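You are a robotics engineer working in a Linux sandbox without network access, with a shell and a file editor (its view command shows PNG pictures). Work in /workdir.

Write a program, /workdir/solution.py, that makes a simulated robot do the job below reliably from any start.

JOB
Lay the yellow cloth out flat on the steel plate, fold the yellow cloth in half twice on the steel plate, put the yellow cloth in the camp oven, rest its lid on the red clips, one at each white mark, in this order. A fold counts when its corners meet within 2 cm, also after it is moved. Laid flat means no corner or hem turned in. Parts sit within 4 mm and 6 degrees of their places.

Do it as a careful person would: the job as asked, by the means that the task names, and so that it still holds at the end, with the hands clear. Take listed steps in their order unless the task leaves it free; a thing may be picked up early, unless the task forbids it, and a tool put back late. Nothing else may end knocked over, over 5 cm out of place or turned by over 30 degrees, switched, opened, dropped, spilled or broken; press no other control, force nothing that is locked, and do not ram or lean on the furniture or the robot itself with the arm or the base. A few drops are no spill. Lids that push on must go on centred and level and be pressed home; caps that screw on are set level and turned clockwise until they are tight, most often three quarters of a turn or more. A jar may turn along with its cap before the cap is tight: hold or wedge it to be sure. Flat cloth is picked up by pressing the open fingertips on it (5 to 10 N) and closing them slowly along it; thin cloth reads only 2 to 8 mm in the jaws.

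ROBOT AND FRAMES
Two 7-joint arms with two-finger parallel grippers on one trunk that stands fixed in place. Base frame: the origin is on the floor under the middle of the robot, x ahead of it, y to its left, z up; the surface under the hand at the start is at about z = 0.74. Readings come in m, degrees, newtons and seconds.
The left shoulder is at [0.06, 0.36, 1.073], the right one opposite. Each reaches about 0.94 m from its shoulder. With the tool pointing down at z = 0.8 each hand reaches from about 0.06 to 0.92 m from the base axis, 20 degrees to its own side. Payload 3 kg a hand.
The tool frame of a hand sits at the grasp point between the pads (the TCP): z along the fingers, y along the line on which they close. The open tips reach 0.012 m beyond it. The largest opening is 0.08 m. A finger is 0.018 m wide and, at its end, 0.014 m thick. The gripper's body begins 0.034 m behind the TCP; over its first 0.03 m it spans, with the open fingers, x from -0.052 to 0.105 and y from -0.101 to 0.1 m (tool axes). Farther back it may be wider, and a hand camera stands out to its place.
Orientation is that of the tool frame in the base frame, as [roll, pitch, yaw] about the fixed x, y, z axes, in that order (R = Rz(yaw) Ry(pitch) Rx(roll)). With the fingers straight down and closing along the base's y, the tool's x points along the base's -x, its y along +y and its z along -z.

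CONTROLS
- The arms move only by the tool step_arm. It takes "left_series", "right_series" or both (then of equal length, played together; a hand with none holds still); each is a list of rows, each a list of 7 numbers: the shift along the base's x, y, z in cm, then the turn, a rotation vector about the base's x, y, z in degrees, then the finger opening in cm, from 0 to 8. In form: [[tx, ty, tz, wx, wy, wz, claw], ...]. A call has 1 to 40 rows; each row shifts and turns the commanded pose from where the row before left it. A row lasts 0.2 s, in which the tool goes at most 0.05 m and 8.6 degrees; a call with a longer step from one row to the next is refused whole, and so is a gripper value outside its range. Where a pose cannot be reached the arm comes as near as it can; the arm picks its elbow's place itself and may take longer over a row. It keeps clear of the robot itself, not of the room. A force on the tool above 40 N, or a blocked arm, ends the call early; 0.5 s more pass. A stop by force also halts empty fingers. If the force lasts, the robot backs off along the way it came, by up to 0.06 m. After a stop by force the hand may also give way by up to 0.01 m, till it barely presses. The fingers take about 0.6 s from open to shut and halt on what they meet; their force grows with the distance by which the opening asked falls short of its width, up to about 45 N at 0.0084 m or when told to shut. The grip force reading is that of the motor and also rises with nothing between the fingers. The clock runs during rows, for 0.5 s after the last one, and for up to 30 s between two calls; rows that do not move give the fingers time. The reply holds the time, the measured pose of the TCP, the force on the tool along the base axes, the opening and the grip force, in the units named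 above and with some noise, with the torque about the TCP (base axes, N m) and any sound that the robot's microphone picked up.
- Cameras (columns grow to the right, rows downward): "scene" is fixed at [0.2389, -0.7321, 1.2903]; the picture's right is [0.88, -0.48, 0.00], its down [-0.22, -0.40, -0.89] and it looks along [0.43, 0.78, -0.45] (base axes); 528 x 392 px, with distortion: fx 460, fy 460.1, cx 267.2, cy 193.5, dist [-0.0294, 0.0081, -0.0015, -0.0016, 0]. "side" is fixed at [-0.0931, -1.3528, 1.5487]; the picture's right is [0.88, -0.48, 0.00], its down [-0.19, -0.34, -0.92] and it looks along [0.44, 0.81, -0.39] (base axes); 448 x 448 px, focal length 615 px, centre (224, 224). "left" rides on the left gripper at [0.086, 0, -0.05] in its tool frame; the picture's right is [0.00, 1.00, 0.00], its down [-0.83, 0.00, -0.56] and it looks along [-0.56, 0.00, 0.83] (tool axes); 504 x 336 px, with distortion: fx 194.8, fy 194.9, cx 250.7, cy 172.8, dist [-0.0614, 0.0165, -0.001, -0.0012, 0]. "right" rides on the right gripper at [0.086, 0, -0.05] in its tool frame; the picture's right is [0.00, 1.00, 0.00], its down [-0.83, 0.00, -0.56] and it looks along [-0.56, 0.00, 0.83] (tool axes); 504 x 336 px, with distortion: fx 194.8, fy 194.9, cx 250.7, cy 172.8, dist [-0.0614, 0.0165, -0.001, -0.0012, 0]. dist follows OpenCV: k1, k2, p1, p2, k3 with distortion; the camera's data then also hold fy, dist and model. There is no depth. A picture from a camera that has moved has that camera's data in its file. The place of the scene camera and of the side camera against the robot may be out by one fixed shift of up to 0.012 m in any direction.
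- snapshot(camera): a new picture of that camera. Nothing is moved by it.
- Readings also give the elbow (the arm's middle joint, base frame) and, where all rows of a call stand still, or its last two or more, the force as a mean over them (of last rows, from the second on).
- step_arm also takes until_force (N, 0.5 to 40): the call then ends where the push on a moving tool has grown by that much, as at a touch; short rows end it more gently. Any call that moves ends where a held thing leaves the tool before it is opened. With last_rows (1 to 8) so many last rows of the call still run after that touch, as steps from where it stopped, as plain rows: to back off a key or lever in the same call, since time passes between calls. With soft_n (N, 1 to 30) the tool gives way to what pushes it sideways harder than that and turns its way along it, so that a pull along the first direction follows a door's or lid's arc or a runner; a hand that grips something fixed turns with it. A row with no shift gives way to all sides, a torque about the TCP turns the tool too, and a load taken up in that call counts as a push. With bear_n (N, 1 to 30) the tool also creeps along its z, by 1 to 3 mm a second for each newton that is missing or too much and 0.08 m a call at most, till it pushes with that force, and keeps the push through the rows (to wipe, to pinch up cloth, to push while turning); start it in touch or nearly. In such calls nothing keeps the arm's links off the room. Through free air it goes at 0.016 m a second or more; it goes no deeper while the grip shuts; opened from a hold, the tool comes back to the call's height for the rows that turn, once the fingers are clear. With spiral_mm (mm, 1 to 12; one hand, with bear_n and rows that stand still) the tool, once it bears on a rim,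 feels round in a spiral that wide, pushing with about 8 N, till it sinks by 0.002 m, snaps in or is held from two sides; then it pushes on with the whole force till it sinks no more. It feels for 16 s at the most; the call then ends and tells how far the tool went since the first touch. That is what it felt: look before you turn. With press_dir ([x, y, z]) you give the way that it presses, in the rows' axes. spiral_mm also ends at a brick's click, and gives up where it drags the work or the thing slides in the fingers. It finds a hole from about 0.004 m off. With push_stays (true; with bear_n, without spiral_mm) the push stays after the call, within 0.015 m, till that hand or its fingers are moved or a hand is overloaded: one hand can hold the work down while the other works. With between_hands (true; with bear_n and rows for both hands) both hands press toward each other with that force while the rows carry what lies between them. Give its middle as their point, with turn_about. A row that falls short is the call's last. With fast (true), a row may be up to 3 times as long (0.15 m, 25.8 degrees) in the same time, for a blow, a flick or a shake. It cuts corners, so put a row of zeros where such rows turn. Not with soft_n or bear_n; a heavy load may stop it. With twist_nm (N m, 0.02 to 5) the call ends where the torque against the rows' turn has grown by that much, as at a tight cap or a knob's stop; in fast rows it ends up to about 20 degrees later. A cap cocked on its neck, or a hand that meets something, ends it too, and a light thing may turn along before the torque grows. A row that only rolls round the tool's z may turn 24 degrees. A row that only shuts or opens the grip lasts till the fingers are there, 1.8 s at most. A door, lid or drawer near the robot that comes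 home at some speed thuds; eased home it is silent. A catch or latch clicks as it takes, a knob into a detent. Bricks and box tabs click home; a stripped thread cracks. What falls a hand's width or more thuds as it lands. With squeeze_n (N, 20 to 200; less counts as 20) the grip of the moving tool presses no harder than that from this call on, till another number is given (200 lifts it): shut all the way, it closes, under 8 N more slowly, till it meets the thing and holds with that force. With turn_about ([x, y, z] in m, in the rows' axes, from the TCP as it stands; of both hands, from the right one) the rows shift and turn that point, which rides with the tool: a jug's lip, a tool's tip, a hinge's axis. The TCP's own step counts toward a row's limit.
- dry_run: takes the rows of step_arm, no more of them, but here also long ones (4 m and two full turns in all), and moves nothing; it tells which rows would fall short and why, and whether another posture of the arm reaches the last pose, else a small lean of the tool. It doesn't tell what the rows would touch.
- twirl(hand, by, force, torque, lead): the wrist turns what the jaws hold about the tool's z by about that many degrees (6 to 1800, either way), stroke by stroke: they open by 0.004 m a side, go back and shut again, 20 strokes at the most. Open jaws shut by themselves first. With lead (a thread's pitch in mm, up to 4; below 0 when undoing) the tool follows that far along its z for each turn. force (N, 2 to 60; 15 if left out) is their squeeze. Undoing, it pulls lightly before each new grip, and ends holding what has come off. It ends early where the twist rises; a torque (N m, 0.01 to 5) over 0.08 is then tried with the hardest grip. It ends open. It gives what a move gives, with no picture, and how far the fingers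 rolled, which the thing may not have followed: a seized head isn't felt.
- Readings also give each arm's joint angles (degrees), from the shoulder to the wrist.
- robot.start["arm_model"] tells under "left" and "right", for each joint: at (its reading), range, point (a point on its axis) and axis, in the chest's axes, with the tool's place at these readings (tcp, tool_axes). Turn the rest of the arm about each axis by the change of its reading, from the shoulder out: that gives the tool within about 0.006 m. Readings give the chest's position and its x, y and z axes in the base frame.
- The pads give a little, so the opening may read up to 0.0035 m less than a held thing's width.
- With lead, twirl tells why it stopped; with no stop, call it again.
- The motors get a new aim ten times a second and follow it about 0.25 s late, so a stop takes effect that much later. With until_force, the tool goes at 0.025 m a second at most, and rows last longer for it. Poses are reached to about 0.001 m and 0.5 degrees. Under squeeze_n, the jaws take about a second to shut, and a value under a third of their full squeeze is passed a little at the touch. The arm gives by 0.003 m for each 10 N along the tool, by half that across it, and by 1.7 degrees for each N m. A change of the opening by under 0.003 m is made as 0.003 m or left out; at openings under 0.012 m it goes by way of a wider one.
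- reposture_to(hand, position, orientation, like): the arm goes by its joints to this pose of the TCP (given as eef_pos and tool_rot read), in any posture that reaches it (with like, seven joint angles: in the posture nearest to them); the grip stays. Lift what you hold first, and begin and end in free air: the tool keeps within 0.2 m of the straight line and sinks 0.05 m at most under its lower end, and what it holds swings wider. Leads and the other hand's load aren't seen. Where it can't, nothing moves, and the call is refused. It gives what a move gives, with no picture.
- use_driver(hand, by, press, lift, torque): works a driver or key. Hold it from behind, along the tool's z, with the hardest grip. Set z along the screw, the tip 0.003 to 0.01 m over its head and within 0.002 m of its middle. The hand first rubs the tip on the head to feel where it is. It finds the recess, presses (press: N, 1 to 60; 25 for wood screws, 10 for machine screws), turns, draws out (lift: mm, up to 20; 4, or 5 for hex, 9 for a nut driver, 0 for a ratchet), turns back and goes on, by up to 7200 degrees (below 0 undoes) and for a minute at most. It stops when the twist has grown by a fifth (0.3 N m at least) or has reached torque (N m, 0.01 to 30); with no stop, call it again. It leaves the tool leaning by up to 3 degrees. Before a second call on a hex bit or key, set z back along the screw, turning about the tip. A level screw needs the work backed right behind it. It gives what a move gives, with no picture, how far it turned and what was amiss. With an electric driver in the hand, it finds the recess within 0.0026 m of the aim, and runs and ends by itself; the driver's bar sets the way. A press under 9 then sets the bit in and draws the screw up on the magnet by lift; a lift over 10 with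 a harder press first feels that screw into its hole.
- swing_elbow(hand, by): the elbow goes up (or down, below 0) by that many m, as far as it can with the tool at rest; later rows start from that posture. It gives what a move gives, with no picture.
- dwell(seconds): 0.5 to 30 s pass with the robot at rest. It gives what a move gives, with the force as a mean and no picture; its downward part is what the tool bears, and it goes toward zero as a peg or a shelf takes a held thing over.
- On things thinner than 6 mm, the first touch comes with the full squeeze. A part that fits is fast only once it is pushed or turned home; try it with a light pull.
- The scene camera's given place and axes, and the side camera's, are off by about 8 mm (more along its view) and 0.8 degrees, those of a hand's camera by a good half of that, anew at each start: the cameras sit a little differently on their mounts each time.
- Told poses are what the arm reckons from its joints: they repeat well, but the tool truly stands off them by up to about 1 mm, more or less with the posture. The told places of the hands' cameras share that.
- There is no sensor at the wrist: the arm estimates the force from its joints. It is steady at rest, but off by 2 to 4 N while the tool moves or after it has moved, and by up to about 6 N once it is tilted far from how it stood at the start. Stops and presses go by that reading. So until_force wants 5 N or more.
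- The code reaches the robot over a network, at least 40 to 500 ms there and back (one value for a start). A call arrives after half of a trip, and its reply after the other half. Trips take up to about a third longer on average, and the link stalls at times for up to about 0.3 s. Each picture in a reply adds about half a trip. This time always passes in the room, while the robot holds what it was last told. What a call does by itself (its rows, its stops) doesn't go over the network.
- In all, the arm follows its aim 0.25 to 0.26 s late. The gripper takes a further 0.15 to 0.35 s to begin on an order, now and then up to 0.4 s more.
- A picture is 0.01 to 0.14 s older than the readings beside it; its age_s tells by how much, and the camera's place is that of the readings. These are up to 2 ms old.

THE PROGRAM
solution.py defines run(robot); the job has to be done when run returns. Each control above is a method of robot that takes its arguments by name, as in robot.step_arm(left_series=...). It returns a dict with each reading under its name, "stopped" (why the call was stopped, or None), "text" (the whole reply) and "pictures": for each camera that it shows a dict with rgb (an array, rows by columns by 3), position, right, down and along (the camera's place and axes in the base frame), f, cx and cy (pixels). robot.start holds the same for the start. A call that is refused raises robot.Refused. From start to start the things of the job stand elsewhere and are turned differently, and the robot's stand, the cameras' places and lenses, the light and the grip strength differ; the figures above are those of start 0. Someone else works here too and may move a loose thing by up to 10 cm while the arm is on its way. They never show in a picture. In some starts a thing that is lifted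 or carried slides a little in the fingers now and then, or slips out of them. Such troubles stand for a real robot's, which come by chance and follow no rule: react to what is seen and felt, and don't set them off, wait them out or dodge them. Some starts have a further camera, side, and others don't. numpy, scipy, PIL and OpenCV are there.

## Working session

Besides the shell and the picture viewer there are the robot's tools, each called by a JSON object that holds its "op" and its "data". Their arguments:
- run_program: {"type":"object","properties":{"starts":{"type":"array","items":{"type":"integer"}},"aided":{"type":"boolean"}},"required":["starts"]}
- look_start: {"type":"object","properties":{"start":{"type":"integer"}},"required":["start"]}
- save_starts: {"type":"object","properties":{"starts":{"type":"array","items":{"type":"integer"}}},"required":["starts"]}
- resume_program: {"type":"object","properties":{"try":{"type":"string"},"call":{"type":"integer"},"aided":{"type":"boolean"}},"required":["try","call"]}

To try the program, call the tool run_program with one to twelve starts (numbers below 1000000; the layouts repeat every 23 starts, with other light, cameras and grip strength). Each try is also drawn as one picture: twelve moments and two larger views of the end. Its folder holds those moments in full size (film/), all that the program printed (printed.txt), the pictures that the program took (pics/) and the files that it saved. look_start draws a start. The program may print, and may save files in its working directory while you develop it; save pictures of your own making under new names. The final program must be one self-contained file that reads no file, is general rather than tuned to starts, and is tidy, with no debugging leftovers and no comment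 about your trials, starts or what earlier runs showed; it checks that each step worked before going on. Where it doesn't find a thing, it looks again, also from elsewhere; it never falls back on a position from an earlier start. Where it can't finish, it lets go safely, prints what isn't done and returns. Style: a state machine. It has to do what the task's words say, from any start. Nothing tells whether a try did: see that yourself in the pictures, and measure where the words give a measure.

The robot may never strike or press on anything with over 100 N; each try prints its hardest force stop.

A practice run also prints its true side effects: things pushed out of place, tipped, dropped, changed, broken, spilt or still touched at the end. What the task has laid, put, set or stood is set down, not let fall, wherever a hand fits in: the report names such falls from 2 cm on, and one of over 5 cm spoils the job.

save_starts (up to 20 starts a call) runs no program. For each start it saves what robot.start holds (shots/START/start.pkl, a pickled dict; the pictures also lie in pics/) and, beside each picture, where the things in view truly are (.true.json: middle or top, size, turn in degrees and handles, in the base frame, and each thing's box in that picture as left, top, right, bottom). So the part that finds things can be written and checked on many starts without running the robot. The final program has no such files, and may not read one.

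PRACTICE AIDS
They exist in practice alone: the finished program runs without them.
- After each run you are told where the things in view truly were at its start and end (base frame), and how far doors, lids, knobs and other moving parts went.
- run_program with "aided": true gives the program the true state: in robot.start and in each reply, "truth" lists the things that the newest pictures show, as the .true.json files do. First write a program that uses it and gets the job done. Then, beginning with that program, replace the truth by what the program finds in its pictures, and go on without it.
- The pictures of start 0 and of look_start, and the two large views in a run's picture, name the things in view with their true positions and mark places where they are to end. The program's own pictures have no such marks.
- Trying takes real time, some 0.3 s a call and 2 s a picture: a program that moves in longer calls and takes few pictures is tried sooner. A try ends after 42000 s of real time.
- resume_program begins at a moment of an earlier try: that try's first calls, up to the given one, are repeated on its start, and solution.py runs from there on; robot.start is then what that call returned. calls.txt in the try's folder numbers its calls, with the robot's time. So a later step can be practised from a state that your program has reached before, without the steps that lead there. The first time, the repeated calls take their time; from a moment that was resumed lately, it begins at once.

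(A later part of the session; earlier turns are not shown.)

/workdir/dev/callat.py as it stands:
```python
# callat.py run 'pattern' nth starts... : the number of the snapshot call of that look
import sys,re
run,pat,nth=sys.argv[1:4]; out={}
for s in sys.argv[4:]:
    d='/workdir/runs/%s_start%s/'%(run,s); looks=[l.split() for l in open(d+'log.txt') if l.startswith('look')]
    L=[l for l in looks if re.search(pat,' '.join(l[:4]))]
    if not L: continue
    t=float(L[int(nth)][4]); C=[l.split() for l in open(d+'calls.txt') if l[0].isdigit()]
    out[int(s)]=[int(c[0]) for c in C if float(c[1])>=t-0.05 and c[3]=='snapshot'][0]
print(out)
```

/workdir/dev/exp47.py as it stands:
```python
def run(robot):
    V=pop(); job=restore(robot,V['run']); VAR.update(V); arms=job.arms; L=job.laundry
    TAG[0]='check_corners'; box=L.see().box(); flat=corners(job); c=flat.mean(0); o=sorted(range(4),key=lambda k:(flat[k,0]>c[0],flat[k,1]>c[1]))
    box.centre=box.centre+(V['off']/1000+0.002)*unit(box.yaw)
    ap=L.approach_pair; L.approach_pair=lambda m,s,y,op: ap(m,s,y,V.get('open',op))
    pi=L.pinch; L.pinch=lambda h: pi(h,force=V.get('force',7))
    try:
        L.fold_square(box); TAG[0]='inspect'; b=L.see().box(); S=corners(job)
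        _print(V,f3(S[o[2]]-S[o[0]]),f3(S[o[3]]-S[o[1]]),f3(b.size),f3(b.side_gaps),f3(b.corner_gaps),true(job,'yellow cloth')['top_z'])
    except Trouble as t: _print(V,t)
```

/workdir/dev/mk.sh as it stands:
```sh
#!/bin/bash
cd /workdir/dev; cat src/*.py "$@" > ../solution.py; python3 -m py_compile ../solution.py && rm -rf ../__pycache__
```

{"op": "resume_program", "data": {"try": "146_start321", "call": 141, "aided": true}}

```text
start 321: the program crashed; ended at 344 s after 28 calls; force stops 0; side effects: none; picture: runs/149_start321/film.png
truly, at the start (base frame, m): yellow cloth middle [0.676, 0.537, 0.759], its own corners [[0.672, 0.545, 0.741], [0.682, 0.451, 0.746], [0.697, 0.455, 0.763], [0.602, 0.611, 0.741]], 29% lying open; steel plate top [0.765, 0.085, 0.74], turned -90.0 degrees; oven top [0.825, -0.282, 0.766], turned -104.0 degrees; camp oven middle [0.825, -0.282, 0.786], turned -104.0 degrees; rim clip middle [0.597, -0.129, 0.76], turned -90.0 degrees; rim clip middle [0.597, -0.183, 0.76], turned -90.0 degrees; rim clip middle [0.597, -0.237, 0.76], turned -90.0 degrees; rim clip middle [0.597, -0.291, 0.76], turned -90.0 degrees; rim clip middle [0.597, -0.345, 0.76], turned -90.0 degrees; camp oven lid middle [0.906, 0.435, 0.766], turned -86.0 degrees; clip board middle [0.597, -0.237, 0.752], turned -90.0 degrees
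truly, at the end (base frame, m): yellow cloth middle [0.655, 0.125, 0.743], its own corners [[0.593, -0.014, 0.742], [0.597, -0.011, 0.741], [0.591, 0.261, 0.741], [0.585, 0.26, 0.742]], 51% lying open; steel plate top [0.765, 0.085, 0.74], turned -90.0 degrees; oven top [0.825, -0.282, 0.766], turned -104.0 degrees; camp oven middle [0.825, -0.282, 0.786], turned -104.0 degrees; rim clip middle [0.597, -0.129, 0.76], turned -90.0 degrees; rim clip middle [0.597, -0.183, 0.76], turned -90.0 degrees; rim clip middle [0.597, -0.237, 0.76], turned -90.0 degrees; rim clip middle [0.597, -0.291, 0.76], turned -90.0 degrees; rim clip middle [0.597, -0.345, 0.76], turned -90.0 degrees; camp oven lid middle [0.906, 0.435, 0.766], turned -86.0 degrees; clip board middle [0.597, -0.237, 0.752], turned -90.0 degrees
Traceback (most recent call last):
  File "solution.py", line 2418, in run
    _print(V,f3(S[o[2]]-S[o[0]]),f3(S[o[3]]-S[o[1]]),f3(b.size),f3(b.side_gaps),f3(b.corner_gaps),true(job,'yellow cloth')['top_z'])
    ^^^^^^
NameError: name '_print' is not defined. Did you mean: 'print'?
```

{"op": "resume_program", "data": {"try": "146_start321", "call": 141, "aided": true}}

```text
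start 321: the program crashed; ended at 347 s after 28 calls; force stops 0; side effects: none; picture: runs/150_start321/film.png
truly, at the start (base frame, m): yellow cloth middle [0.676, 0.537, 0.759], its own corners [[0.672, 0.545, 0.741], [0.682, 0.451, 0.746], [0.697, 0.455, 0.763], [0.602, 0.611, 0.741]], 29% lying open; steel plate top [0.765, 0.085, 0.74], turned -90.0 degrees; oven top [0.825, -0.282, 0.766], turned -104.0 degrees; camp oven middle [0.825, -0.282, 0.786], turned -104.0 degrees; rim clip middle [0.597, -0.129, 0.76], turned -90.0 degrees; rim clip middle [0.597, -0.183, 0.76], turned -90.0 degrees; rim clip middle [0.597, -0.237, 0.76], turned -90.0 degrees; rim clip middle [0.597, -0.291, 0.76], turned -90.0 degrees; rim clip middle [0.597, -0.345, 0.76], turned -90.0 degrees; camp oven lid middle [0.906, 0.435, 0.766], turned -86.0 degrees; clip board middle [0.597, -0.237, 0.752], turned -90.0 degrees
truly, at the end (base frame, m): yellow cloth middle [0.65, 0.128, 0.743], its own corners [[0.587, -0.012, 0.742], [0.588, -0.007, 0.741], [0.592, 0.269, 0.741], [0.584, 0.264, 0.743]], 49% lying open; steel plate top [0.765, 0.085, 0.74], turned -90.0 degrees; oven top [0.825, -0.282, 0.766], turned -104.0 degrees; camp oven middle [0.825, -0.282, 0.786], turned -104.0 degrees; rim clip middle [0.597, -0.129, 0.76], turned -90.0 degrees; rim clip middle [0.597, -0.183, 0.76], turned -90.0 degrees; rim clip middle [0.597, -0.237, 0.76], turned -90.0 degrees; rim clip middle [0.597, -0.291, 0.76], turned -90.0 degrees; rim clip middle [0.597, -0.345, 0.76], turned -90.0 degrees; camp oven lid middle [0.906, 0.435, 0.766], turned -86.0 degrees; clip board middle [0.597, -0.237, 0.752], turned -90.0 degrees
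Traceback (most recent call last):
  File "solution.py", line 2418, in run
    _print(V,f3(S[o[2]]-S[o[0]]),f3(S[o[3]]-S[o[1]]),f3(b.size),f3(b.side_gaps),f3(b.corner_gaps),true(job,'yellow cloth')['top_z'])
    ^^^^^^
NameError: name '_print' is not defined. Did you mean: 'print'?
```

{"op": "resume_program", "data": {"try": "146_start321", "call": 141, "aided": true}}

```text
start 321: the program crashed; ended at 359 s after 28 calls; force stops 0; side effects: none; picture: runs/151_start321/film.png
truly, at the start (base frame, m): yellow cloth middle [0.676, 0.537, 0.759], its own corners [[0.672, 0.545, 0.741], [0.682, 0.451, 0.746], [0.697, 0.455, 0.763], [0.602, 0.611, 0.741]], 29% lying open; steel plate top [0.765, 0.085, 0.74], turned -90.0 degrees; oven top [0.825, -0.282, 0.766], turned -104.0 degrees; camp oven middle [0.825, -0.282, 0.786], turned -104.0 degrees; rim clip middle [0.597, -0.129, 0.76], turned -90.0 degrees; rim clip middle [0.597, -0.183, 0.76], turned -90.0 degrees; rim clip middle [0.597, -0.237, 0.76], turned -90.0 degrees; rim clip middle [0.597, -0.291, 0.76], turned -90.0 degrees; rim clip middle [0.597, -0.345, 0.76], turned -90.0 degrees; camp oven lid middle [0.906, 0.435, 0.766], turned -86.0 degrees; clip board middle [0.597, -0.237, 0.752], turned -90.0 degrees
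truly, at the end (base frame, m): yellow cloth middle [0.658, 0.127, 0.743], its own corners [[0.597, -0.008, 0.743], [0.586, -0.007, 0.741], [0.594, 0.269, 0.741], [0.601, 0.264, 0.743]], 51% lying open; steel plate top [0.765, 0.085, 0.74], turned -90.0 degrees; oven top [0.825, -0.282, 0.766], turned -104.0 degrees; camp oven middle [0.825, -0.282, 0.786], turned -104.0 degrees; rim clip middle [0.597, -0.129, 0.76], turned -90.0 degrees; rim clip middle [0.597, -0.183, 0.76], turned -90.0 degrees; rim clip middle [0.597, -0.237, 0.76], turned -90.0 degrees; rim clip middle [0.597, -0.291, 0.76], turned -90.0 degrees; rim clip middle [0.597, -0.345, 0.76], turned -90.0 degrees; camp oven lid middle [0.906, 0.435, 0.766], turned -86.0 degrees; clip board middle [0.597, -0.237, 0.752], turned -90.0 degrees
Traceback (most recent call last):
  File "solution.py", line 2418, in run
    _print(V,f3(S[o[2]]-S[o[0]]),f3(S[o[3]]-S[o[1]]),f3(b.size),f3(b.side_gaps),f3(b.corner_gaps),true(job,'yellow cloth')['top_z'])
    ^^^^^^
NameError: name '_print' is not defined. Did you mean: 'print'?
```

{"op": "resume_program", "data": {"try": "146_start321", "call": 141, "aided": true}}

```text
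start 321: the program crashed; ended at 344 s after 28 calls; force stops 0; side effects: none; picture: runs/152_start321/film.png
truly, at the start (base frame, m): yellow cloth middle [0.676, 0.537, 0.759], its own corners [[0.672, 0.545, 0.741], [0.682, 0.451, 0.746], [0.697, 0.455, 0.763], [0.602, 0.611, 0.741]], 29% lying open; steel plate top [0.765, 0.085, 0.74], turned -90.0 degrees; oven top [0.825, -0.282, 0.766], turned -104.0 degrees; camp oven middle [0.825, -0.282, 0.786], turned -104.0 degrees; rim clip middle [0.597, -0.129, 0.76], turned -90.0 degrees; rim clip middle [0.597, -0.183, 0.76], turned -90.0 degrees; rim clip middle [0.597, -0.237, 0.76], turned -90.0 degrees; rim clip middle [0.597, -0.291, 0.76], turned -90.0 degrees; rim clip middle [0.597, -0.345, 0.76], turned -90.0 degrees; camp oven lid middle [0.906, 0.435, 0.766], turned -86.0 degrees; clip board middle [0.597, -0.237, 0.752], turned -90.0 degrees
truly, at the end (base frame, m): yellow cloth middle [0.653, 0.126, 0.743], its own corners [[0.588, -0.012, 0.741], [0.593, -0.01, 0.741], [0.59, 0.263, 0.741], [0.585, 0.263, 0.742]], 50% lying open; steel plate top [0.765, 0.085, 0.74], turned -90.0 degrees; oven top [0.825, -0.282, 0.766], turned -104.0 degrees; camp oven middle [0.825, -0.282, 0.786], turned -104.0 degrees; rim clip middle [0.597, -0.129, 0.76], turned -90.0 degrees; rim clip middle [0.597, -0.183, 0.76], turned -90.0 degrees; rim clip middle [0.597, -0.237, 0.76], turned -90.0 degrees; rim clip middle [0.597, -0.291, 0.76], turned -90.0 degrees; rim clip middle [0.597, -0.345, 0.76], turned -90.0 degrees; camp oven lid middle [0.906, 0.435, 0.766], turned -86.0 degrees; clip board middle [0.597, -0.237, 0.752], turned -90.0 degrees
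Traceback (most recent call last):
  File "solution.py", line 2418, in run
    _print(V,f3(S[o[2]]-S[o[0]]),f3(S[o[3]]-S[o[1]]),f3(b.size),f3(b.side_gaps),f3(b.corner_gaps),true(job,'yellow cloth')['top_z'])
    ^^^^^^
NameError: name '_print' is not defined. Did you mean: 'print'?
```

{"op": "resume_program", "data": {"try": "146_start321", "call": 141, "aided": true}}

```text
start 321: the program crashed; ended at 347 s after 28 calls; force stops 0; side effects: none; picture: runs/153_start321/film.png
truly, at the start (base frame, m): yellow cloth middle [0.676, 0.537, 0.759], its own corners [[0.672, 0.545, 0.741], [0.682, 0.451, 0.746], [0.697, 0.455, 0.763], [0.602, 0.611, 0.741]], 29% lying open; steel plate top [0.765, 0.085, 0.74], turned -90.0 degrees; oven top [0.825, -0.282, 0.766], turned -104.0 degrees; camp oven middle [0.825, -0.282, 0.786], turned -104.0 degrees; rim clip middle [0.597, -0.129, 0.76], turned -90.0 degrees; rim clip middle [0.597, -0.183, 0.76], turned -90.0 degrees; rim clip middle [0.597, -0.237, 0.76], turned -90.0 degrees; rim clip middle [0.597, -0.291, 0.76], turned -90.0 degrees; rim clip middle [0.597, -0.345, 0.76], turned -90.0 degrees; camp oven lid middle [0.906, 0.435, 0.766], turned -86.0 degrees; clip board middle [0.597, -0.237, 0.752], turned -90.0 degrees
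truly, at the end (base frame, m): yellow cloth middle [0.652, 0.127, 0.743], its own corners [[0.584, -0.01, 0.742], [0.588, -0.009, 0.741], [0.592, 0.266, 0.741], [0.588, 0.264, 0.742]], 50% lying open; steel plate top [0.765, 0.085, 0.74], turned -90.0 degrees; oven top [0.825, -0.282, 0.766], turned -104.0 degrees; camp oven middle [0.825, -0.282, 0.786], turned -104.0 degrees; rim clip middle [0.597, -0.129, 0.76], turned -90.0 degrees; rim clip middle [0.597, -0.183, 0.76], turned -90.0 degrees; rim clip middle [0.597, -0.237, 0.76], turned -90.0 degrees; rim clip middle [0.597, -0.291, 0.76], turned -90.0 degrees; rim clip middle [0.597, -0.345, 0.76], turned -90.0 degrees; camp oven lid middle [0.906, 0.435, 0.766], turned -86.0 degrees; clip board middle [0.597, -0.237, 0.752], turned -90.0 degrees
Traceback (most recent call last):
  File "solution.py", line 2418, in run
    _print(V,f3(S[o[2]]-S[o[0]]),f3(S[o[3]]-S[o[1]]),f3(b.size),f3(b.side_gaps),f3(b.corner_gaps),true(job,'yellow cloth')['top_z'])
    ^^^^^^
NameError: name '_print' is not defined. Did you mean: 'print'?
```

{"op": "resume_program", "data": {"try": "146_start321", "call": 141, "aided": true}}

```text
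start 321: the program crashed; ended at 351 s after 28 calls; force stops 0; side effects: none; picture: runs/154_start321/film.png
truly, at the start (base frame, m): yellow cloth middle [0.676, 0.537, 0.759], its own corners [[0.672, 0.545, 0.741], [0.682, 0.451, 0.746], [0.697, 0.455, 0.763], [0.602, 0.611, 0.741]], 29% lying open; steel plate top [0.765, 0.085, 0.74], turned -90.0 degrees; oven top [0.825, -0.282, 0.766], turned -104.0 degrees; camp oven middle [0.825, -0.282, 0.786], turned -104.0 degrees; rim clip middle [0.597, -0.129, 0.76], turned -90.0 degrees; rim clip middle [0.597, -0.183, 0.76], turned -90.0 degrees; rim clip middle [0.597, -0.237, 0.76], turned -90.0 degrees; rim clip middle [0.597, -0.291, 0.76], turned -90.0 degrees; rim clip middle [0.597, -0.345, 0.76], turned -90.0 degrees; camp oven lid middle [0.906, 0.435, 0.766], turned -86.0 degrees; clip board middle [0.597, -0.237, 0.752], turned -90.0 degrees
truly, at the end (base frame, m): yellow cloth middle [0.652, 0.127, 0.743], its own corners [[0.583, -0.01, 0.742], [0.588, -0.007, 0.741], [0.594, 0.266, 0.741], [0.59, 0.265, 0.742]], 49% lying open; steel plate top [0.765, 0.085, 0.74], turned -90.0 degrees; oven top [0.825, -0.282, 0.766], turned -104.0 degrees; camp oven middle [0.825, -0.282, 0.786], turned -104.0 degrees; rim clip middle [0.597, -0.129, 0.76], turned -90.0 degrees; rim clip middle [0.597, -0.183, 0.76], turned -90.0 degrees; rim clip middle [0.597, -0.237, 0.76], turned -90.0 degrees; rim clip middle [0.597, -0.291, 0.76], turned -90.0 degrees; rim clip middle [0.597, -0.345, 0.76], turned -90.0 degrees; camp oven lid middle [0.906, 0.435, 0.766], turned -86.0 degrees; clip board middle [0.597, -0.237, 0.752], turned -90.0 degrees
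Traceback (most recent call last):
  File "solution.py", line 2418, in run
    _print(V,f3(S[o[2]]-S[o[0]]),f3(S[o[3]]-S[o[1]]),f3(b.size),f3(b.side_gaps),f3(b.corner_gaps),true(job,'yellow cloth')['top_z'])
    ^^^^^^
NameError: name '_print' is not defined. Did you mean: 'print'?
```

```bash
cd /workdir/dev; python3 t_f1.py 147 148 149 15[0-4]
```

```text
147 321   2 (  0   0   1   0) off ( -6  -6) ( 98 -99) 1.9/2.5 1.9/2.5 (-23  18   0) ( 14  25  -2) 29 24
148 321   2 (  0   0   1   0) off ( -2  -2) ( 98 -99) 2.5/1.9 2.4/1.9 (  3   1  -1) (  2   1  -1)  3 15
149 321   2 (  0   0   1   0) off (  2   2) ( 98 -99) 1.9/1.9 1.9/1.9 (  4   3  -1) (  6   1  -1)  6 14
150 321   2 (  0   0   1   0) off (  4   4) ( 98 -99) 2.7/1.8 2.7/1.8 (  1   5  -1) (  8   5  -2)  9 22
151 321   2 (  0   0   1   0) off ( -6  -8) ( 98 -99) 2.5/7.0 2.5/6.6 (-11   1  -2) ( -7   5  -2) 11 13
152 321   2 (  0   0   1   0) off ( -2  -4) ( 98 -100) 1.9/1.9 1.9/1.9 (  5   2   0) (  5   0  -1)  5 16
153 321   2 (  0   0   1   0) off (  2   0) ( 98 -99) 1.9/2.4 1.9/2.2 (  4   1  -1) (  4   2  -1)  4 12
154 321   2 (  0   0   1   0) off (  4   4) ( 99 -99) 1.9/2.2 1.9/2.2 (  5   3  -1) (  4   1  -1)  6 16
```

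```bash
cd /workdir/dev; sed -i 's/_print(/print(/' exp47.py; python3 - <<'E'
open('/workdir/dev/queue.txt','w').write('\n'.join("dict(run='%s',off=%s,open=%s)"%(r,o,p) for r in ('146_start317','144_start305','144_start307') for o,p in ((0,3.5),(0,4.5),(0,5.3))))
E
./mk.sh tail0.py exp47.py; python3 callat.py 146 'check_corners' 0 317;  python3 callat.py 144 'look (26|27) check_corners' -1 305; python3 callat.py 144 'check_corners' 0 307
```

```text
{317: 147}
{305: 252}
{307: 144}
```

{"op": "resume_program", "data": {"try": "146_start317", "call": 147, "aided": true}}

```text
start 317: the program ran to its end; ended at 313 s after 28 calls; force stops 0; side effects: none; picture: runs/155_start317/film.png
truly, at the start (base frame, m): yellow cloth middle [0.676, 0.537, 0.759], its own corners [[0.672, 0.545, 0.741], [0.682, 0.451, 0.746], [0.697, 0.455, 0.763], [0.602, 0.611, 0.741]], 29% lying open; steel plate top [0.765, 0.085, 0.74], turned -90.0 degrees; oven top [0.819, -0.227, 0.766], turned -99.0 degrees; camp oven middle [0.819, -0.227, 0.786], turned -99.0 degrees; rim clip middle [0.599, -0.128, 0.76], turned -90.0 degrees; rim clip middle [0.598, -0.182, 0.76], turned -90.0 degrees; rim clip middle [0.598, -0.236, 0.76], turned -90.0 degrees; rim clip middle [0.598, -0.29, 0.76], turned -90.0 degrees; rim clip middle [0.598, -0.344, 0.76], turned -90.0 degrees; camp oven lid middle [0.933, 0.456, 0.766], turned -83.0 degrees; clip board middle [0.598, -0.236, 0.752], turned -90.0 degrees
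truly, at the end (base frame, m): yellow cloth middle [0.653, 0.125, 0.743], its own corners [[0.586, -0.011, 0.741], [0.592, -0.011, 0.741], [0.589, 0.261, 0.741], [0.584, 0.261, 0.744]], 50% lying open; steel plate top [0.765, 0.085, 0.74], turned -90.0 degrees; oven top [0.819, -0.227, 0.766], turned -99.0 degrees; camp oven middle [0.819, -0.227, 0.786], turned -99.0 degrees; rim clip middle [0.599, -0.128, 0.76], turned -90.0 degrees; rim clip middle [0.598, -0.182, 0.76], turned -90.0 degrees; rim clip middle [0.598, -0.236, 0.76], turned -90.0 degrees; rim clip middle [0.598, -0.29, 0.76], turned -90.0 degrees; rim clip middle [0.598, -0.344, 0.76], turned -90.0 degrees; camp oven lid middle [0.933, 0.456, 0.766], turned -83.0 degrees; clip board middle [0.598, -0.236, 0.752], turned -90.0 degrees
{'run': '146_start317', 'off': 0, 'open': 3.5} (6 0 0) (5 0 -3) (139 277) (4 2 10 1) (0 7 9 0) 0.754
```

{"op": "resume_program", "data": {"try": "146_start317", "call": 147, "aided": true}}

```text
start 317: the program ran to its end; ended at 320 s after 28 calls; force stops 0; side effects: none; picture: runs/156_start317/film.png
truly, at the start (base frame, m): yellow cloth middle [0.676, 0.537, 0.759], its own corners [[0.672, 0.545, 0.741], [0.682, 0.451, 0.746], [0.697, 0.455, 0.763], [0.602, 0.611, 0.741]], 29% lying open; steel plate top [0.765, 0.085, 0.74], turned -90.0 degrees; oven top [0.819, -0.227, 0.766], turned -99.0 degrees; camp oven middle [0.819, -0.227, 0.786], turned -99.0 degrees; rim clip middle [0.599, -0.128, 0.76], turned -90.0 degrees; rim clip middle [0.598, -0.182, 0.76], turned -90.0 degrees; rim clip middle [0.598, -0.236, 0.76], turned -90.0 degrees; rim clip middle [0.598, -0.29, 0.76], turned -90.0 degrees; rim clip middle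 [0.598, -0.344, 0.76], turned -90.0 degrees; camp oven lid middle [0.933, 0.456, 0.766], turned -83.0 degrees; clip board middle [0.598, -0.236, 0.752], turned -90.0 degrees
truly, at the end (base frame, m): yellow cloth middle [0.654, 0.126, 0.743], its own corners [[0.586, -0.01, 0.741], [0.595, -0.01, 0.741], [0.592, 0.262, 0.741], [0.586, 0.262, 0.744]], 50% lying open; steel plate top [0.765, 0.085, 0.74], turned -90.0 degrees; oven top [0.819, -0.227, 0.766], turned -99.0 degrees; camp oven middle [0.819, -0.227, 0.786], turned -99.0 degrees; rim clip middle [0.599, -0.128, 0.76], turned -90.0 degrees; rim clip middle [0.598, -0.182, 0.76], turned -90.0 degrees; rim clip middle [0.598, -0.236, 0.76], turned -90.0 degrees; rim clip middle [0.598, -0.29, 0.76], turned -90.0 degrees; rim clip middle [0.598, -0.344, 0.76], turned -90.0 degrees; camp oven lid middle [0.933, 0.456, 0.766], turned -83.0 degrees; clip board middle [0.598, -0.236, 0.752], turned -90.0 degrees
{'run': '146_start317', 'off': 0, 'open': 4.5} (9 0 0) (6 0 -3) (139 278) (3 2 10 2) (0 4 7 0) 0.755
```

{"op": "resume_program", "data": {"try": "146_start317", "call": 147, "aided": true}}

```text
start 317: the program ran to its end; ended at 319 s after 28 calls; force stops 0; side effects: none; picture: runs/157_start317/film.png
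truly, at the start (base frame, m): yellow cloth middle [0.676, 0.537, 0.759], its own corners [[0.672, 0.545, 0.741], [0.682, 0.451, 0.746], [0.697, 0.455, 0.763], [0.602, 0.611, 0.741]], 29% lying open; steel plate top [0.765, 0.085, 0.74], turned -90.0 degrees; oven top [0.819, -0.227, 0.766], turned -99.0 degrees; camp oven middle [0.819, -0.227, 0.786], turned -99.0 degrees; rim clip middle [0.599, -0.128, 0.76], turned -90.0 degrees; rim clip middle [0.598, -0.182, 0.76], turned -90.0 degrees; rim clip middle [0.598, -0.236, 0.76], turned -90.0 degrees; rim clip middle [0.598, -0.29, 0.76], turned -90.0 degrees; rim clip middle [0.598, -0.344, 0.76], turned -90.0 degrees; camp oven lid middle [0.933, 0.456, 0.766], turned -83.0 degrees; clip board middle [0.598, -0.236, 0.752], turned -90.0 degrees
truly, at the end (base frame, m): yellow cloth middle [0.664, 0.131, 0.743], its own corners [[0.603, -0.008, 0.741], [0.583, 0.006, 0.741], [0.62, 0.28, 0.741], [0.602, 0.263, 0.743]], 51% lying open; steel plate top [0.765, 0.085, 0.74], turned -90.0 degrees; oven top [0.819, -0.227, 0.766], turned -99.0 degrees; camp oven middle [0.819, -0.227, 0.786], turned -99.0 degrees; rim clip middle [0.599, -0.128, 0.76], turned -90.0 degrees; rim clip middle [0.598, -0.182, 0.76], turned -90.0 degrees; rim clip middle [0.598, -0.236, 0.76], turned -90.0 degrees; rim clip middle [0.598, -0.29, 0.76], turned -90.0 degrees; rim clip middle [0.598, -0.344, 0.76], turned -90.0 degrees; camp oven lid middle [0.933, 0.456, 0.766], turned -83.0 degrees; clip board middle [0.598, -0.236, 0.752], turned -90.0 degrees
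{'run': '146_start317', 'off': 0, 'open': 5.3} (-20 14 0) (18 17 -2) (136 281) (5 3 4 4) (0 6 11 0) 0.758
```

{"op": "resume_program", "data": {"try": "144_start305", "call": 252, "aided": true}}

```text
start 305: the program ran to its end; ended at 479 s after 28 calls; force stops 0; side effects: none; picture: runs/158_start305/film.png
truly, at the start (base frame, m): yellow cloth middle [0.676, 0.537, 0.759], its own corners [[0.672, 0.545, 0.741], [0.682, 0.451, 0.746], [0.697, 0.455, 0.763], [0.602, 0.611, 0.741]], 29% lying open; steel plate top [0.765, 0.085, 0.74], turned -90.0 degrees; oven top [0.829, -0.26, 0.766], turned -94.0 degrees; camp oven middle [0.829, -0.26, 0.786], turned -94.0 degrees; rim clip middle [0.601, -0.122, 0.76], turned -90.0 degrees; rim clip middle [0.601, -0.176, 0.76], turned -90.0 degrees; rim clip middle [0.602, -0.23, 0.76], turned -90.0 degrees; rim clip middle [0.602, -0.284, 0.76], turned -90.0 degrees; rim clip middle [0.602, -0.338, 0.76], turned -90.0 degrees; camp oven lid middle [0.935, 0.426, 0.766], turned -94.0 degrees; clip board middle [0.602, -0.23, 0.752], turned -90.0 degrees
truly, at the end (base frame, m): yellow cloth middle [0.653, 0.124, 0.743], its own corners [[0.586, -0.015, 0.746], [0.593, -0.013, 0.741], [0.59, 0.262, 0.741], [0.584, 0.257, 0.752]], 51% lying open; steel plate top [0.765, 0.085, 0.74], turned -90.0 degrees; oven top [0.829, -0.26, 0.766], turned -94.0 degrees; camp oven middle [0.829, -0.26, 0.786], turned -94.0 degrees; rim clip middle [0.601, -0.122, 0.76], turned -90.0 degrees; rim clip middle [0.601, -0.176, 0.76], turned -90.0 degrees; rim clip middle [0.602, -0.23, 0.76], turned -90.0 degrees; rim clip middle [0.602, -0.284, 0.76], turned -90.0 degrees; rim clip middle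 [0.602, -0.338, 0.76], turned -90.0 degrees; camp oven lid middle [0.935, 0.426, 0.766], turned -94.0 degrees; clip board middle [0.602, -0.23, 0.752], turned -90.0 degrees
{'run': '144_start305', 'off': 0, 'open': 3.5} (7 2 -5) (6 5 -11) (139 278) (3 1 3 2) (3 3 5 0) 0.754
```

{"op": "resume_program", "data": {"try": "144_start305", "call": 252, "aided": true}}

```text
start 305: the program ran to its end; ended at 483 s after 28 calls; force stops 0; side effects: none; picture: runs/159_start305/film.png
truly, at the start (base frame, m): yellow cloth middle [0.676, 0.537, 0.759], its own corners [[0.672, 0.545, 0.741], [0.682, 0.451, 0.746], [0.697, 0.455, 0.763], [0.602, 0.611, 0.741]], 29% lying open; steel plate top [0.765, 0.085, 0.74], turned -90.0 degrees; oven top [0.829, -0.26, 0.766], turned -94.0 degrees; camp oven middle [0.829, -0.26, 0.786], turned -94.0 degrees; rim clip middle [0.601, -0.122, 0.76], turned -90.0 degrees; rim clip middle [0.601, -0.176, 0.76], turned -90.0 degrees; rim clip middle [0.602, -0.23, 0.76], turned -90.0 degrees; rim clip middle [0.602, -0.284, 0.76], turned -90.0 degrees; rim clip middle [0.602, -0.338, 0.76], turned -90.0 degrees; camp oven lid middle [0.935, 0.426, 0.766], turned -94.0 degrees; clip board middle [0.602, -0.23, 0.752], turned -90.0 degrees
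truly, at the end (base frame, m): yellow cloth middle [0.651, 0.126, 0.743], its own corners [[0.582, -0.012, 0.745], [0.591, -0.011, 0.741], [0.589, 0.264, 0.741], [0.582, 0.259, 0.752]], 49% lying open; steel plate top [0.765, 0.085, 0.74], turned -90.0 degrees; oven top [0.829, -0.26, 0.766], turned -94.0 degrees; camp oven middle [0.829, -0.26, 0.786], turned -94.0 degrees; rim clip middle [0.601, -0.122, 0.76], turned -90.0 degrees; rim clip middle [0.601, -0.176, 0.76], turned -90.0 degrees; rim clip middle [0.602, -0.23, 0.76], turned -90.0 degrees; rim clip middle [0.602, -0.284, 0.76], turned -90.0 degrees; rim clip middle [0.602, -0.338, 0.76], turned -90.0 degrees; camp oven lid middle [0.935, 0.426, 0.766], turned -94.0 degrees; clip board middle [0.602, -0.23, 0.752], turned -90.0 degrees
{'run': '144_start305', 'off': 0, 'open': 4.5} (9 1 -4) (7 5 -11) (139 279) (2 2 2 2) (1 6 9 0) 0.755
```

{"op": "resume_program", "data": {"try": "144_start305", "call": 252, "aided": true}}

```text
start 305: the program ran to its end; ended at 500 s after 29 calls; force stops 0; side effects: none; picture: runs/160_start305/film.png
truly, at the start (base frame, m): yellow cloth middle [0.676, 0.537, 0.759], its own corners [[0.672, 0.545, 0.741], [0.682, 0.451, 0.746], [0.697, 0.455, 0.763], [0.602, 0.611, 0.741]], 29% lying open; steel plate top [0.765, 0.085, 0.74], turned -90.0 degrees; oven top [0.829, -0.26, 0.766], turned -94.0 degrees; camp oven middle [0.829, -0.26, 0.786], turned -94.0 degrees; rim clip middle [0.601, -0.122, 0.76], turned -90.0 degrees; rim clip middle [0.601, -0.176, 0.76], turned -90.0 degrees; rim clip middle [0.602, -0.23, 0.76], turned -90.0 degrees; rim clip middle [0.602, -0.284, 0.76], turned -90.0 degrees; rim clip middle [0.602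, -0.338, 0.76], turned -90.0 degrees; camp oven lid middle [0.935, 0.426, 0.766], turned -94.0 degrees; clip board middle [0.602, -0.23, 0.752], turned -90.0 degrees
truly, at the end (base frame, m): yellow cloth middle [0.668, 0.13, 0.744], its own corners [[0.624, -0.019, 0.747], [0.6, 0.001, 0.741], [0.616, 0.276, 0.741], [0.603, 0.254, 0.753]], 50% lying open; steel plate top [0.765, 0.085, 0.74], turned -90.0 degrees; oven top [0.829, -0.26, 0.766], turned -94.0 degrees; camp oven middle [0.829, -0.26, 0.786], turned -94.0 degrees; rim clip middle [0.601, -0.122, 0.76], turned -90.0 degrees; rim clip middle [0.601, -0.176, 0.76], turned -90.0 degrees; rim clip middle [0.602, -0.23, 0.76], turned -90.0 degrees; rim clip middle [0.602, -0.284, 0.76], turned -90.0 degrees; rim clip middle [0.602, -0.338, 0.76], turned -90.0 degrees; camp oven lid middle [0.935, 0.426, 0.766], turned -94.0 degrees; clip board middle [0.602, -0.23, 0.752], turned -90.0 degrees
{'run': '144_start305', 'off': 0, 'open': 5.3} (-24 20 -6) (13 22 -12) (133 281) (11 3 5 14) (2 8 14 6) 0.764
```

{"op": "resume_program", "data": {"try": "144_start307", "call": 144, "aided": true}}

```text
start 307: the program ran to its end; ended at 326 s after 28 calls; force stops 0; side effects: none; picture: runs/161_start307/film.png
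truly, at the start (base frame, m): yellow cloth middle [0.676, 0.537, 0.759], its own corners [[0.672, 0.545, 0.741], [0.682, 0.451, 0.746], [0.697, 0.455, 0.763], [0.602, 0.611, 0.741]], 29% lying open; steel plate top [0.765, 0.085, 0.74], turned -90.0 degrees; oven top [0.834, -0.254, 0.766], turned -85.0 degrees; camp oven middle [0.834, -0.254, 0.786], turned -85.0 degrees; rim clip middle [0.625, -0.132, 0.76], turned -99.0 degrees; rim clip middle [0.617, -0.186, 0.76], turned -99.0 degrees; rim clip middle [0.608, -0.239, 0.76], turned -99.0 degrees; rim clip middle [0.6, -0.292, 0.76], turned -99.0 degrees; rim clip middle [0.591, -0.346, 0.76], turned -99.0 degrees; camp oven lid middle [0.902, 0.465, 0.766], turned -94.0 degrees; clip board middle [0.608, -0.239, 0.752], turned -99.0 degrees
truly, at the end (base frame, m): yellow cloth middle [0.652, 0.125, 0.743], its own corners [[0.588, -0.014, 0.742], [0.592, -0.013, 0.741], [0.588, 0.263, 0.741], [0.584, 0.261, 0.746]], 50% lying open; steel plate top [0.765, 0.085, 0.74], turned -90.0 degrees; oven top [0.834, -0.254, 0.766], turned -85.0 degrees; camp oven middle [0.834, -0.254, 0.786], turned -85.0 degrees; rim clip middle [0.625, -0.132, 0.76], turned -99.0 degrees; rim clip middle [0.617, -0.186, 0.76], turned -99.0 degrees; rim clip middle [0.608, -0.239, 0.76], turned -99.0 degrees; rim clip middle [0.6, -0.292, 0.76], turned -99.0 degrees; rim clip middle [0.591, -0.346, 0.76], turned -99.0 degrees; camp oven lid middle [0.902, 0.465, 0.766], turned -94.0 degrees; clip board middle [0.608, -0.239, 0.752], turned -99.0 degrees
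{'run': '144_start307', 'off': 0, 'open': 3.5} (4 1 -1) (4 2 -5) (137 275) (3 2 4 2) (2 1 1 0) 0.756
```

{"op": "resume_program", "data": {"try": "144_start307", "call": 144, "aided": true}}

```text
start 307: the program ran to its end; ended at 326 s after 28 calls; force stops 0; side effects: none; picture: runs/162_start307/film.png
truly, at the start (base frame, m): yellow cloth middle [0.676, 0.537, 0.759], its own corners [[0.672, 0.545, 0.741], [0.682, 0.451, 0.746], [0.697, 0.455, 0.763], [0.602, 0.611, 0.741]], 29% lying open; steel plate top [0.765, 0.085, 0.74], turned -90.0 degrees; oven top [0.834, -0.254, 0.766], turned -85.0 degrees; camp oven middle [0.834, -0.254, 0.786], turned -85.0 degrees; rim clip middle [0.625, -0.132, 0.76], turned -99.0 degrees; rim clip middle [0.617, -0.186, 0.76], turned -99.0 degrees; rim clip middle [0.608, -0.239, 0.76], turned -99.0 degrees; rim clip middle [0.6, -0.292, 0.76], turned -99.0 degrees; rim clip middle [0.591, -0.346, 0.76], turned -99.0 degrees; camp oven lid middle [0.902, 0.465, 0.766], turned -94.0 degrees; clip board middle [0.608, -0.239, 0.752], turned -99.0 degrees
truly, at the end (base frame, m): yellow cloth middle [0.655, 0.125, 0.743], its own corners [[0.593, -0.014, 0.742], [0.597, -0.014, 0.741], [0.59, 0.263, 0.741], [0.584, 0.259, 0.746]], 50% lying open; steel plate top [0.765, 0.085, 0.74], turned -90.0 degrees; oven top [0.834, -0.254, 0.766], turned -85.0 degrees; camp oven middle [0.834, -0.254, 0.786], turned -85.0 degrees; rim clip middle [0.625, -0.132, 0.76], turned -99.0 degrees; rim clip middle [0.617, -0.186, 0.76], turned -99.0 degrees; rim clip middle [0.608, -0.239, 0.76], turned -99.0 degrees; rim clip middle [0.6, -0.292, 0.76], turned -99.0 degrees; rim clip middle [0.591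, -0.346, 0.76], turned -99.0 degrees; camp oven lid middle [0.902, 0.465, 0.766], turned -94.0 degrees; clip board middle [0.608, -0.239, 0.752], turned -99.0 degrees
{'run': '144_start307', 'off': 0, 'open': 4.5} (4 0 -1) (6 4 -5) (136 276) (2 2 4 1) (1 0 1 0) 0.755
```

{"op": "resume_program", "data": {"try": "144_start307", "call": 144, "aided": true}}

```text
start 307: the program ran to its end; ended at 330 s after 28 calls; force stops 0; side effects: none; picture: runs/163_start307/film.png
truly, at the start (base frame, m): yellow cloth middle [0.676, 0.537, 0.759], its own corners [[0.672, 0.545, 0.741], [0.682, 0.451, 0.746], [0.697, 0.455, 0.763], [0.602, 0.611, 0.741]], 29% lying open; steel plate top [0.765, 0.085, 0.74], turned -90.0 degrees; oven top [0.834, -0.254, 0.766], turned -85.0 degrees; camp oven middle [0.834, -0.254, 0.786], turned -85.0 degrees; rim clip middle [0.625, -0.132, 0.76], turned -99.0 degrees; rim clip middle [0.617, -0.186, 0.76], turned -99.0 degrees; rim clip middle [0.608, -0.239, 0.76], turned -99.0 degrees; rim clip middle [0.6, -0.292, 0.76], turned -99.0 degrees; rim clip middle [0.591, -0.346, 0.76], turned -99.0 degrees; camp oven lid middle [0.902, 0.465, 0.766], turned -94.0 degrees; clip board middle [0.608, -0.239, 0.752], turned -99.0 degrees
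truly, at the end (base frame, m): yellow cloth middle [0.657, 0.13, 0.743], its own corners [[0.597, -0.011, 0.741], [0.577, 0.003, 0.741], [0.6, 0.278, 0.741], [0.598, 0.263, 0.746]], 52% lying open; steel plate top [0.765, 0.085, 0.74], turned -90.0 degrees; oven top [0.834, -0.254, 0.766], turned -85.0 degrees; camp oven middle [0.834, -0.254, 0.786], turned -85.0 degrees; rim clip middle [0.625, -0.132, 0.76], turned -99.0 degrees; rim clip middle [0.617, -0.186, 0.76], turned -99.0 degrees; rim clip middle [0.608, -0.239, 0.76], turned -99.0 degrees; rim clip middle [0.6, -0.292, 0.76], turned -99.0 degrees; rim clip middle [0.591, -0.346, 0.76], turned -99.0 degrees; camp oven lid middle [0.902, 0.465, 0.766], turned -94.0 degrees; clip board middle [0.608, -0.239, 0.752], turned -99.0 degrees
{'run': '144_start307', 'off': 0, 'open': 5.3} (-20 14 0) (2 15 -5) (136 282) (5 3 4 4) (4 5 9 0) 0.756
```

```bash
cd /workdir/dev; python3 t_f1.py 15[5-9] 16[0-3]
```

```text
155 317   2 (  0   3   1   0) off ( -1  -0) ( 98 -99) 2.1/2.1 2.1/2.1 (  6   0   0) (  5   0  -3)  6 13
156 317   2 (  0   3   1   0) off ( -1  -0) ( 99 -99) 3.8/2.1 2.1/2.1 (  9   0   0) (  6   0  -3)  9 14
157 317   2 (  0   3   1   0) off ( -1   1) ( 98 -99) 2.4/8.8 2.4/2.4 (-20  14   0) ( 18  17  -2) 25 17
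158 305   2 (  4   9   2   0) off ( -1  -1) ( 99 -99) 2.1/2.1 1.8/1.8 (  7   2  -5) (  6   5 -11)  8 13
159 305   2 (  4   9   2   0) off ( -0   0) ( 98 -99) 2.1/2.1 1.8/2.1 (  9   1  -4) (  7   5 -11)  9 14
160 305   2 (  4   9   2   0) off ( -2  -1) ( 98 -100) 2.4/2.4 2.4/2.4 (-24  20  -6) ( 13  22 -12) 31 23
161 307   2 (  0   3   1   0) off ( -0   1) ( 99 -98) 2.0/2.0 2.0/2.0 (  4   1  -1) (  4   2  -5)  4 15
162 307   2 (  0   3   1   0) off ( -1  -0) ( 99 -98) 2.0/2.0 2.0/2.0 (  4   0  -1) (  6   4  -5)  7 14
163 307   2 (  0   3   1   0) off ( -1  -0) ( 99 -98) 2.6/8.3 2.6/6.6 (-20  14   0) (  2  15  -5) 24 15
```

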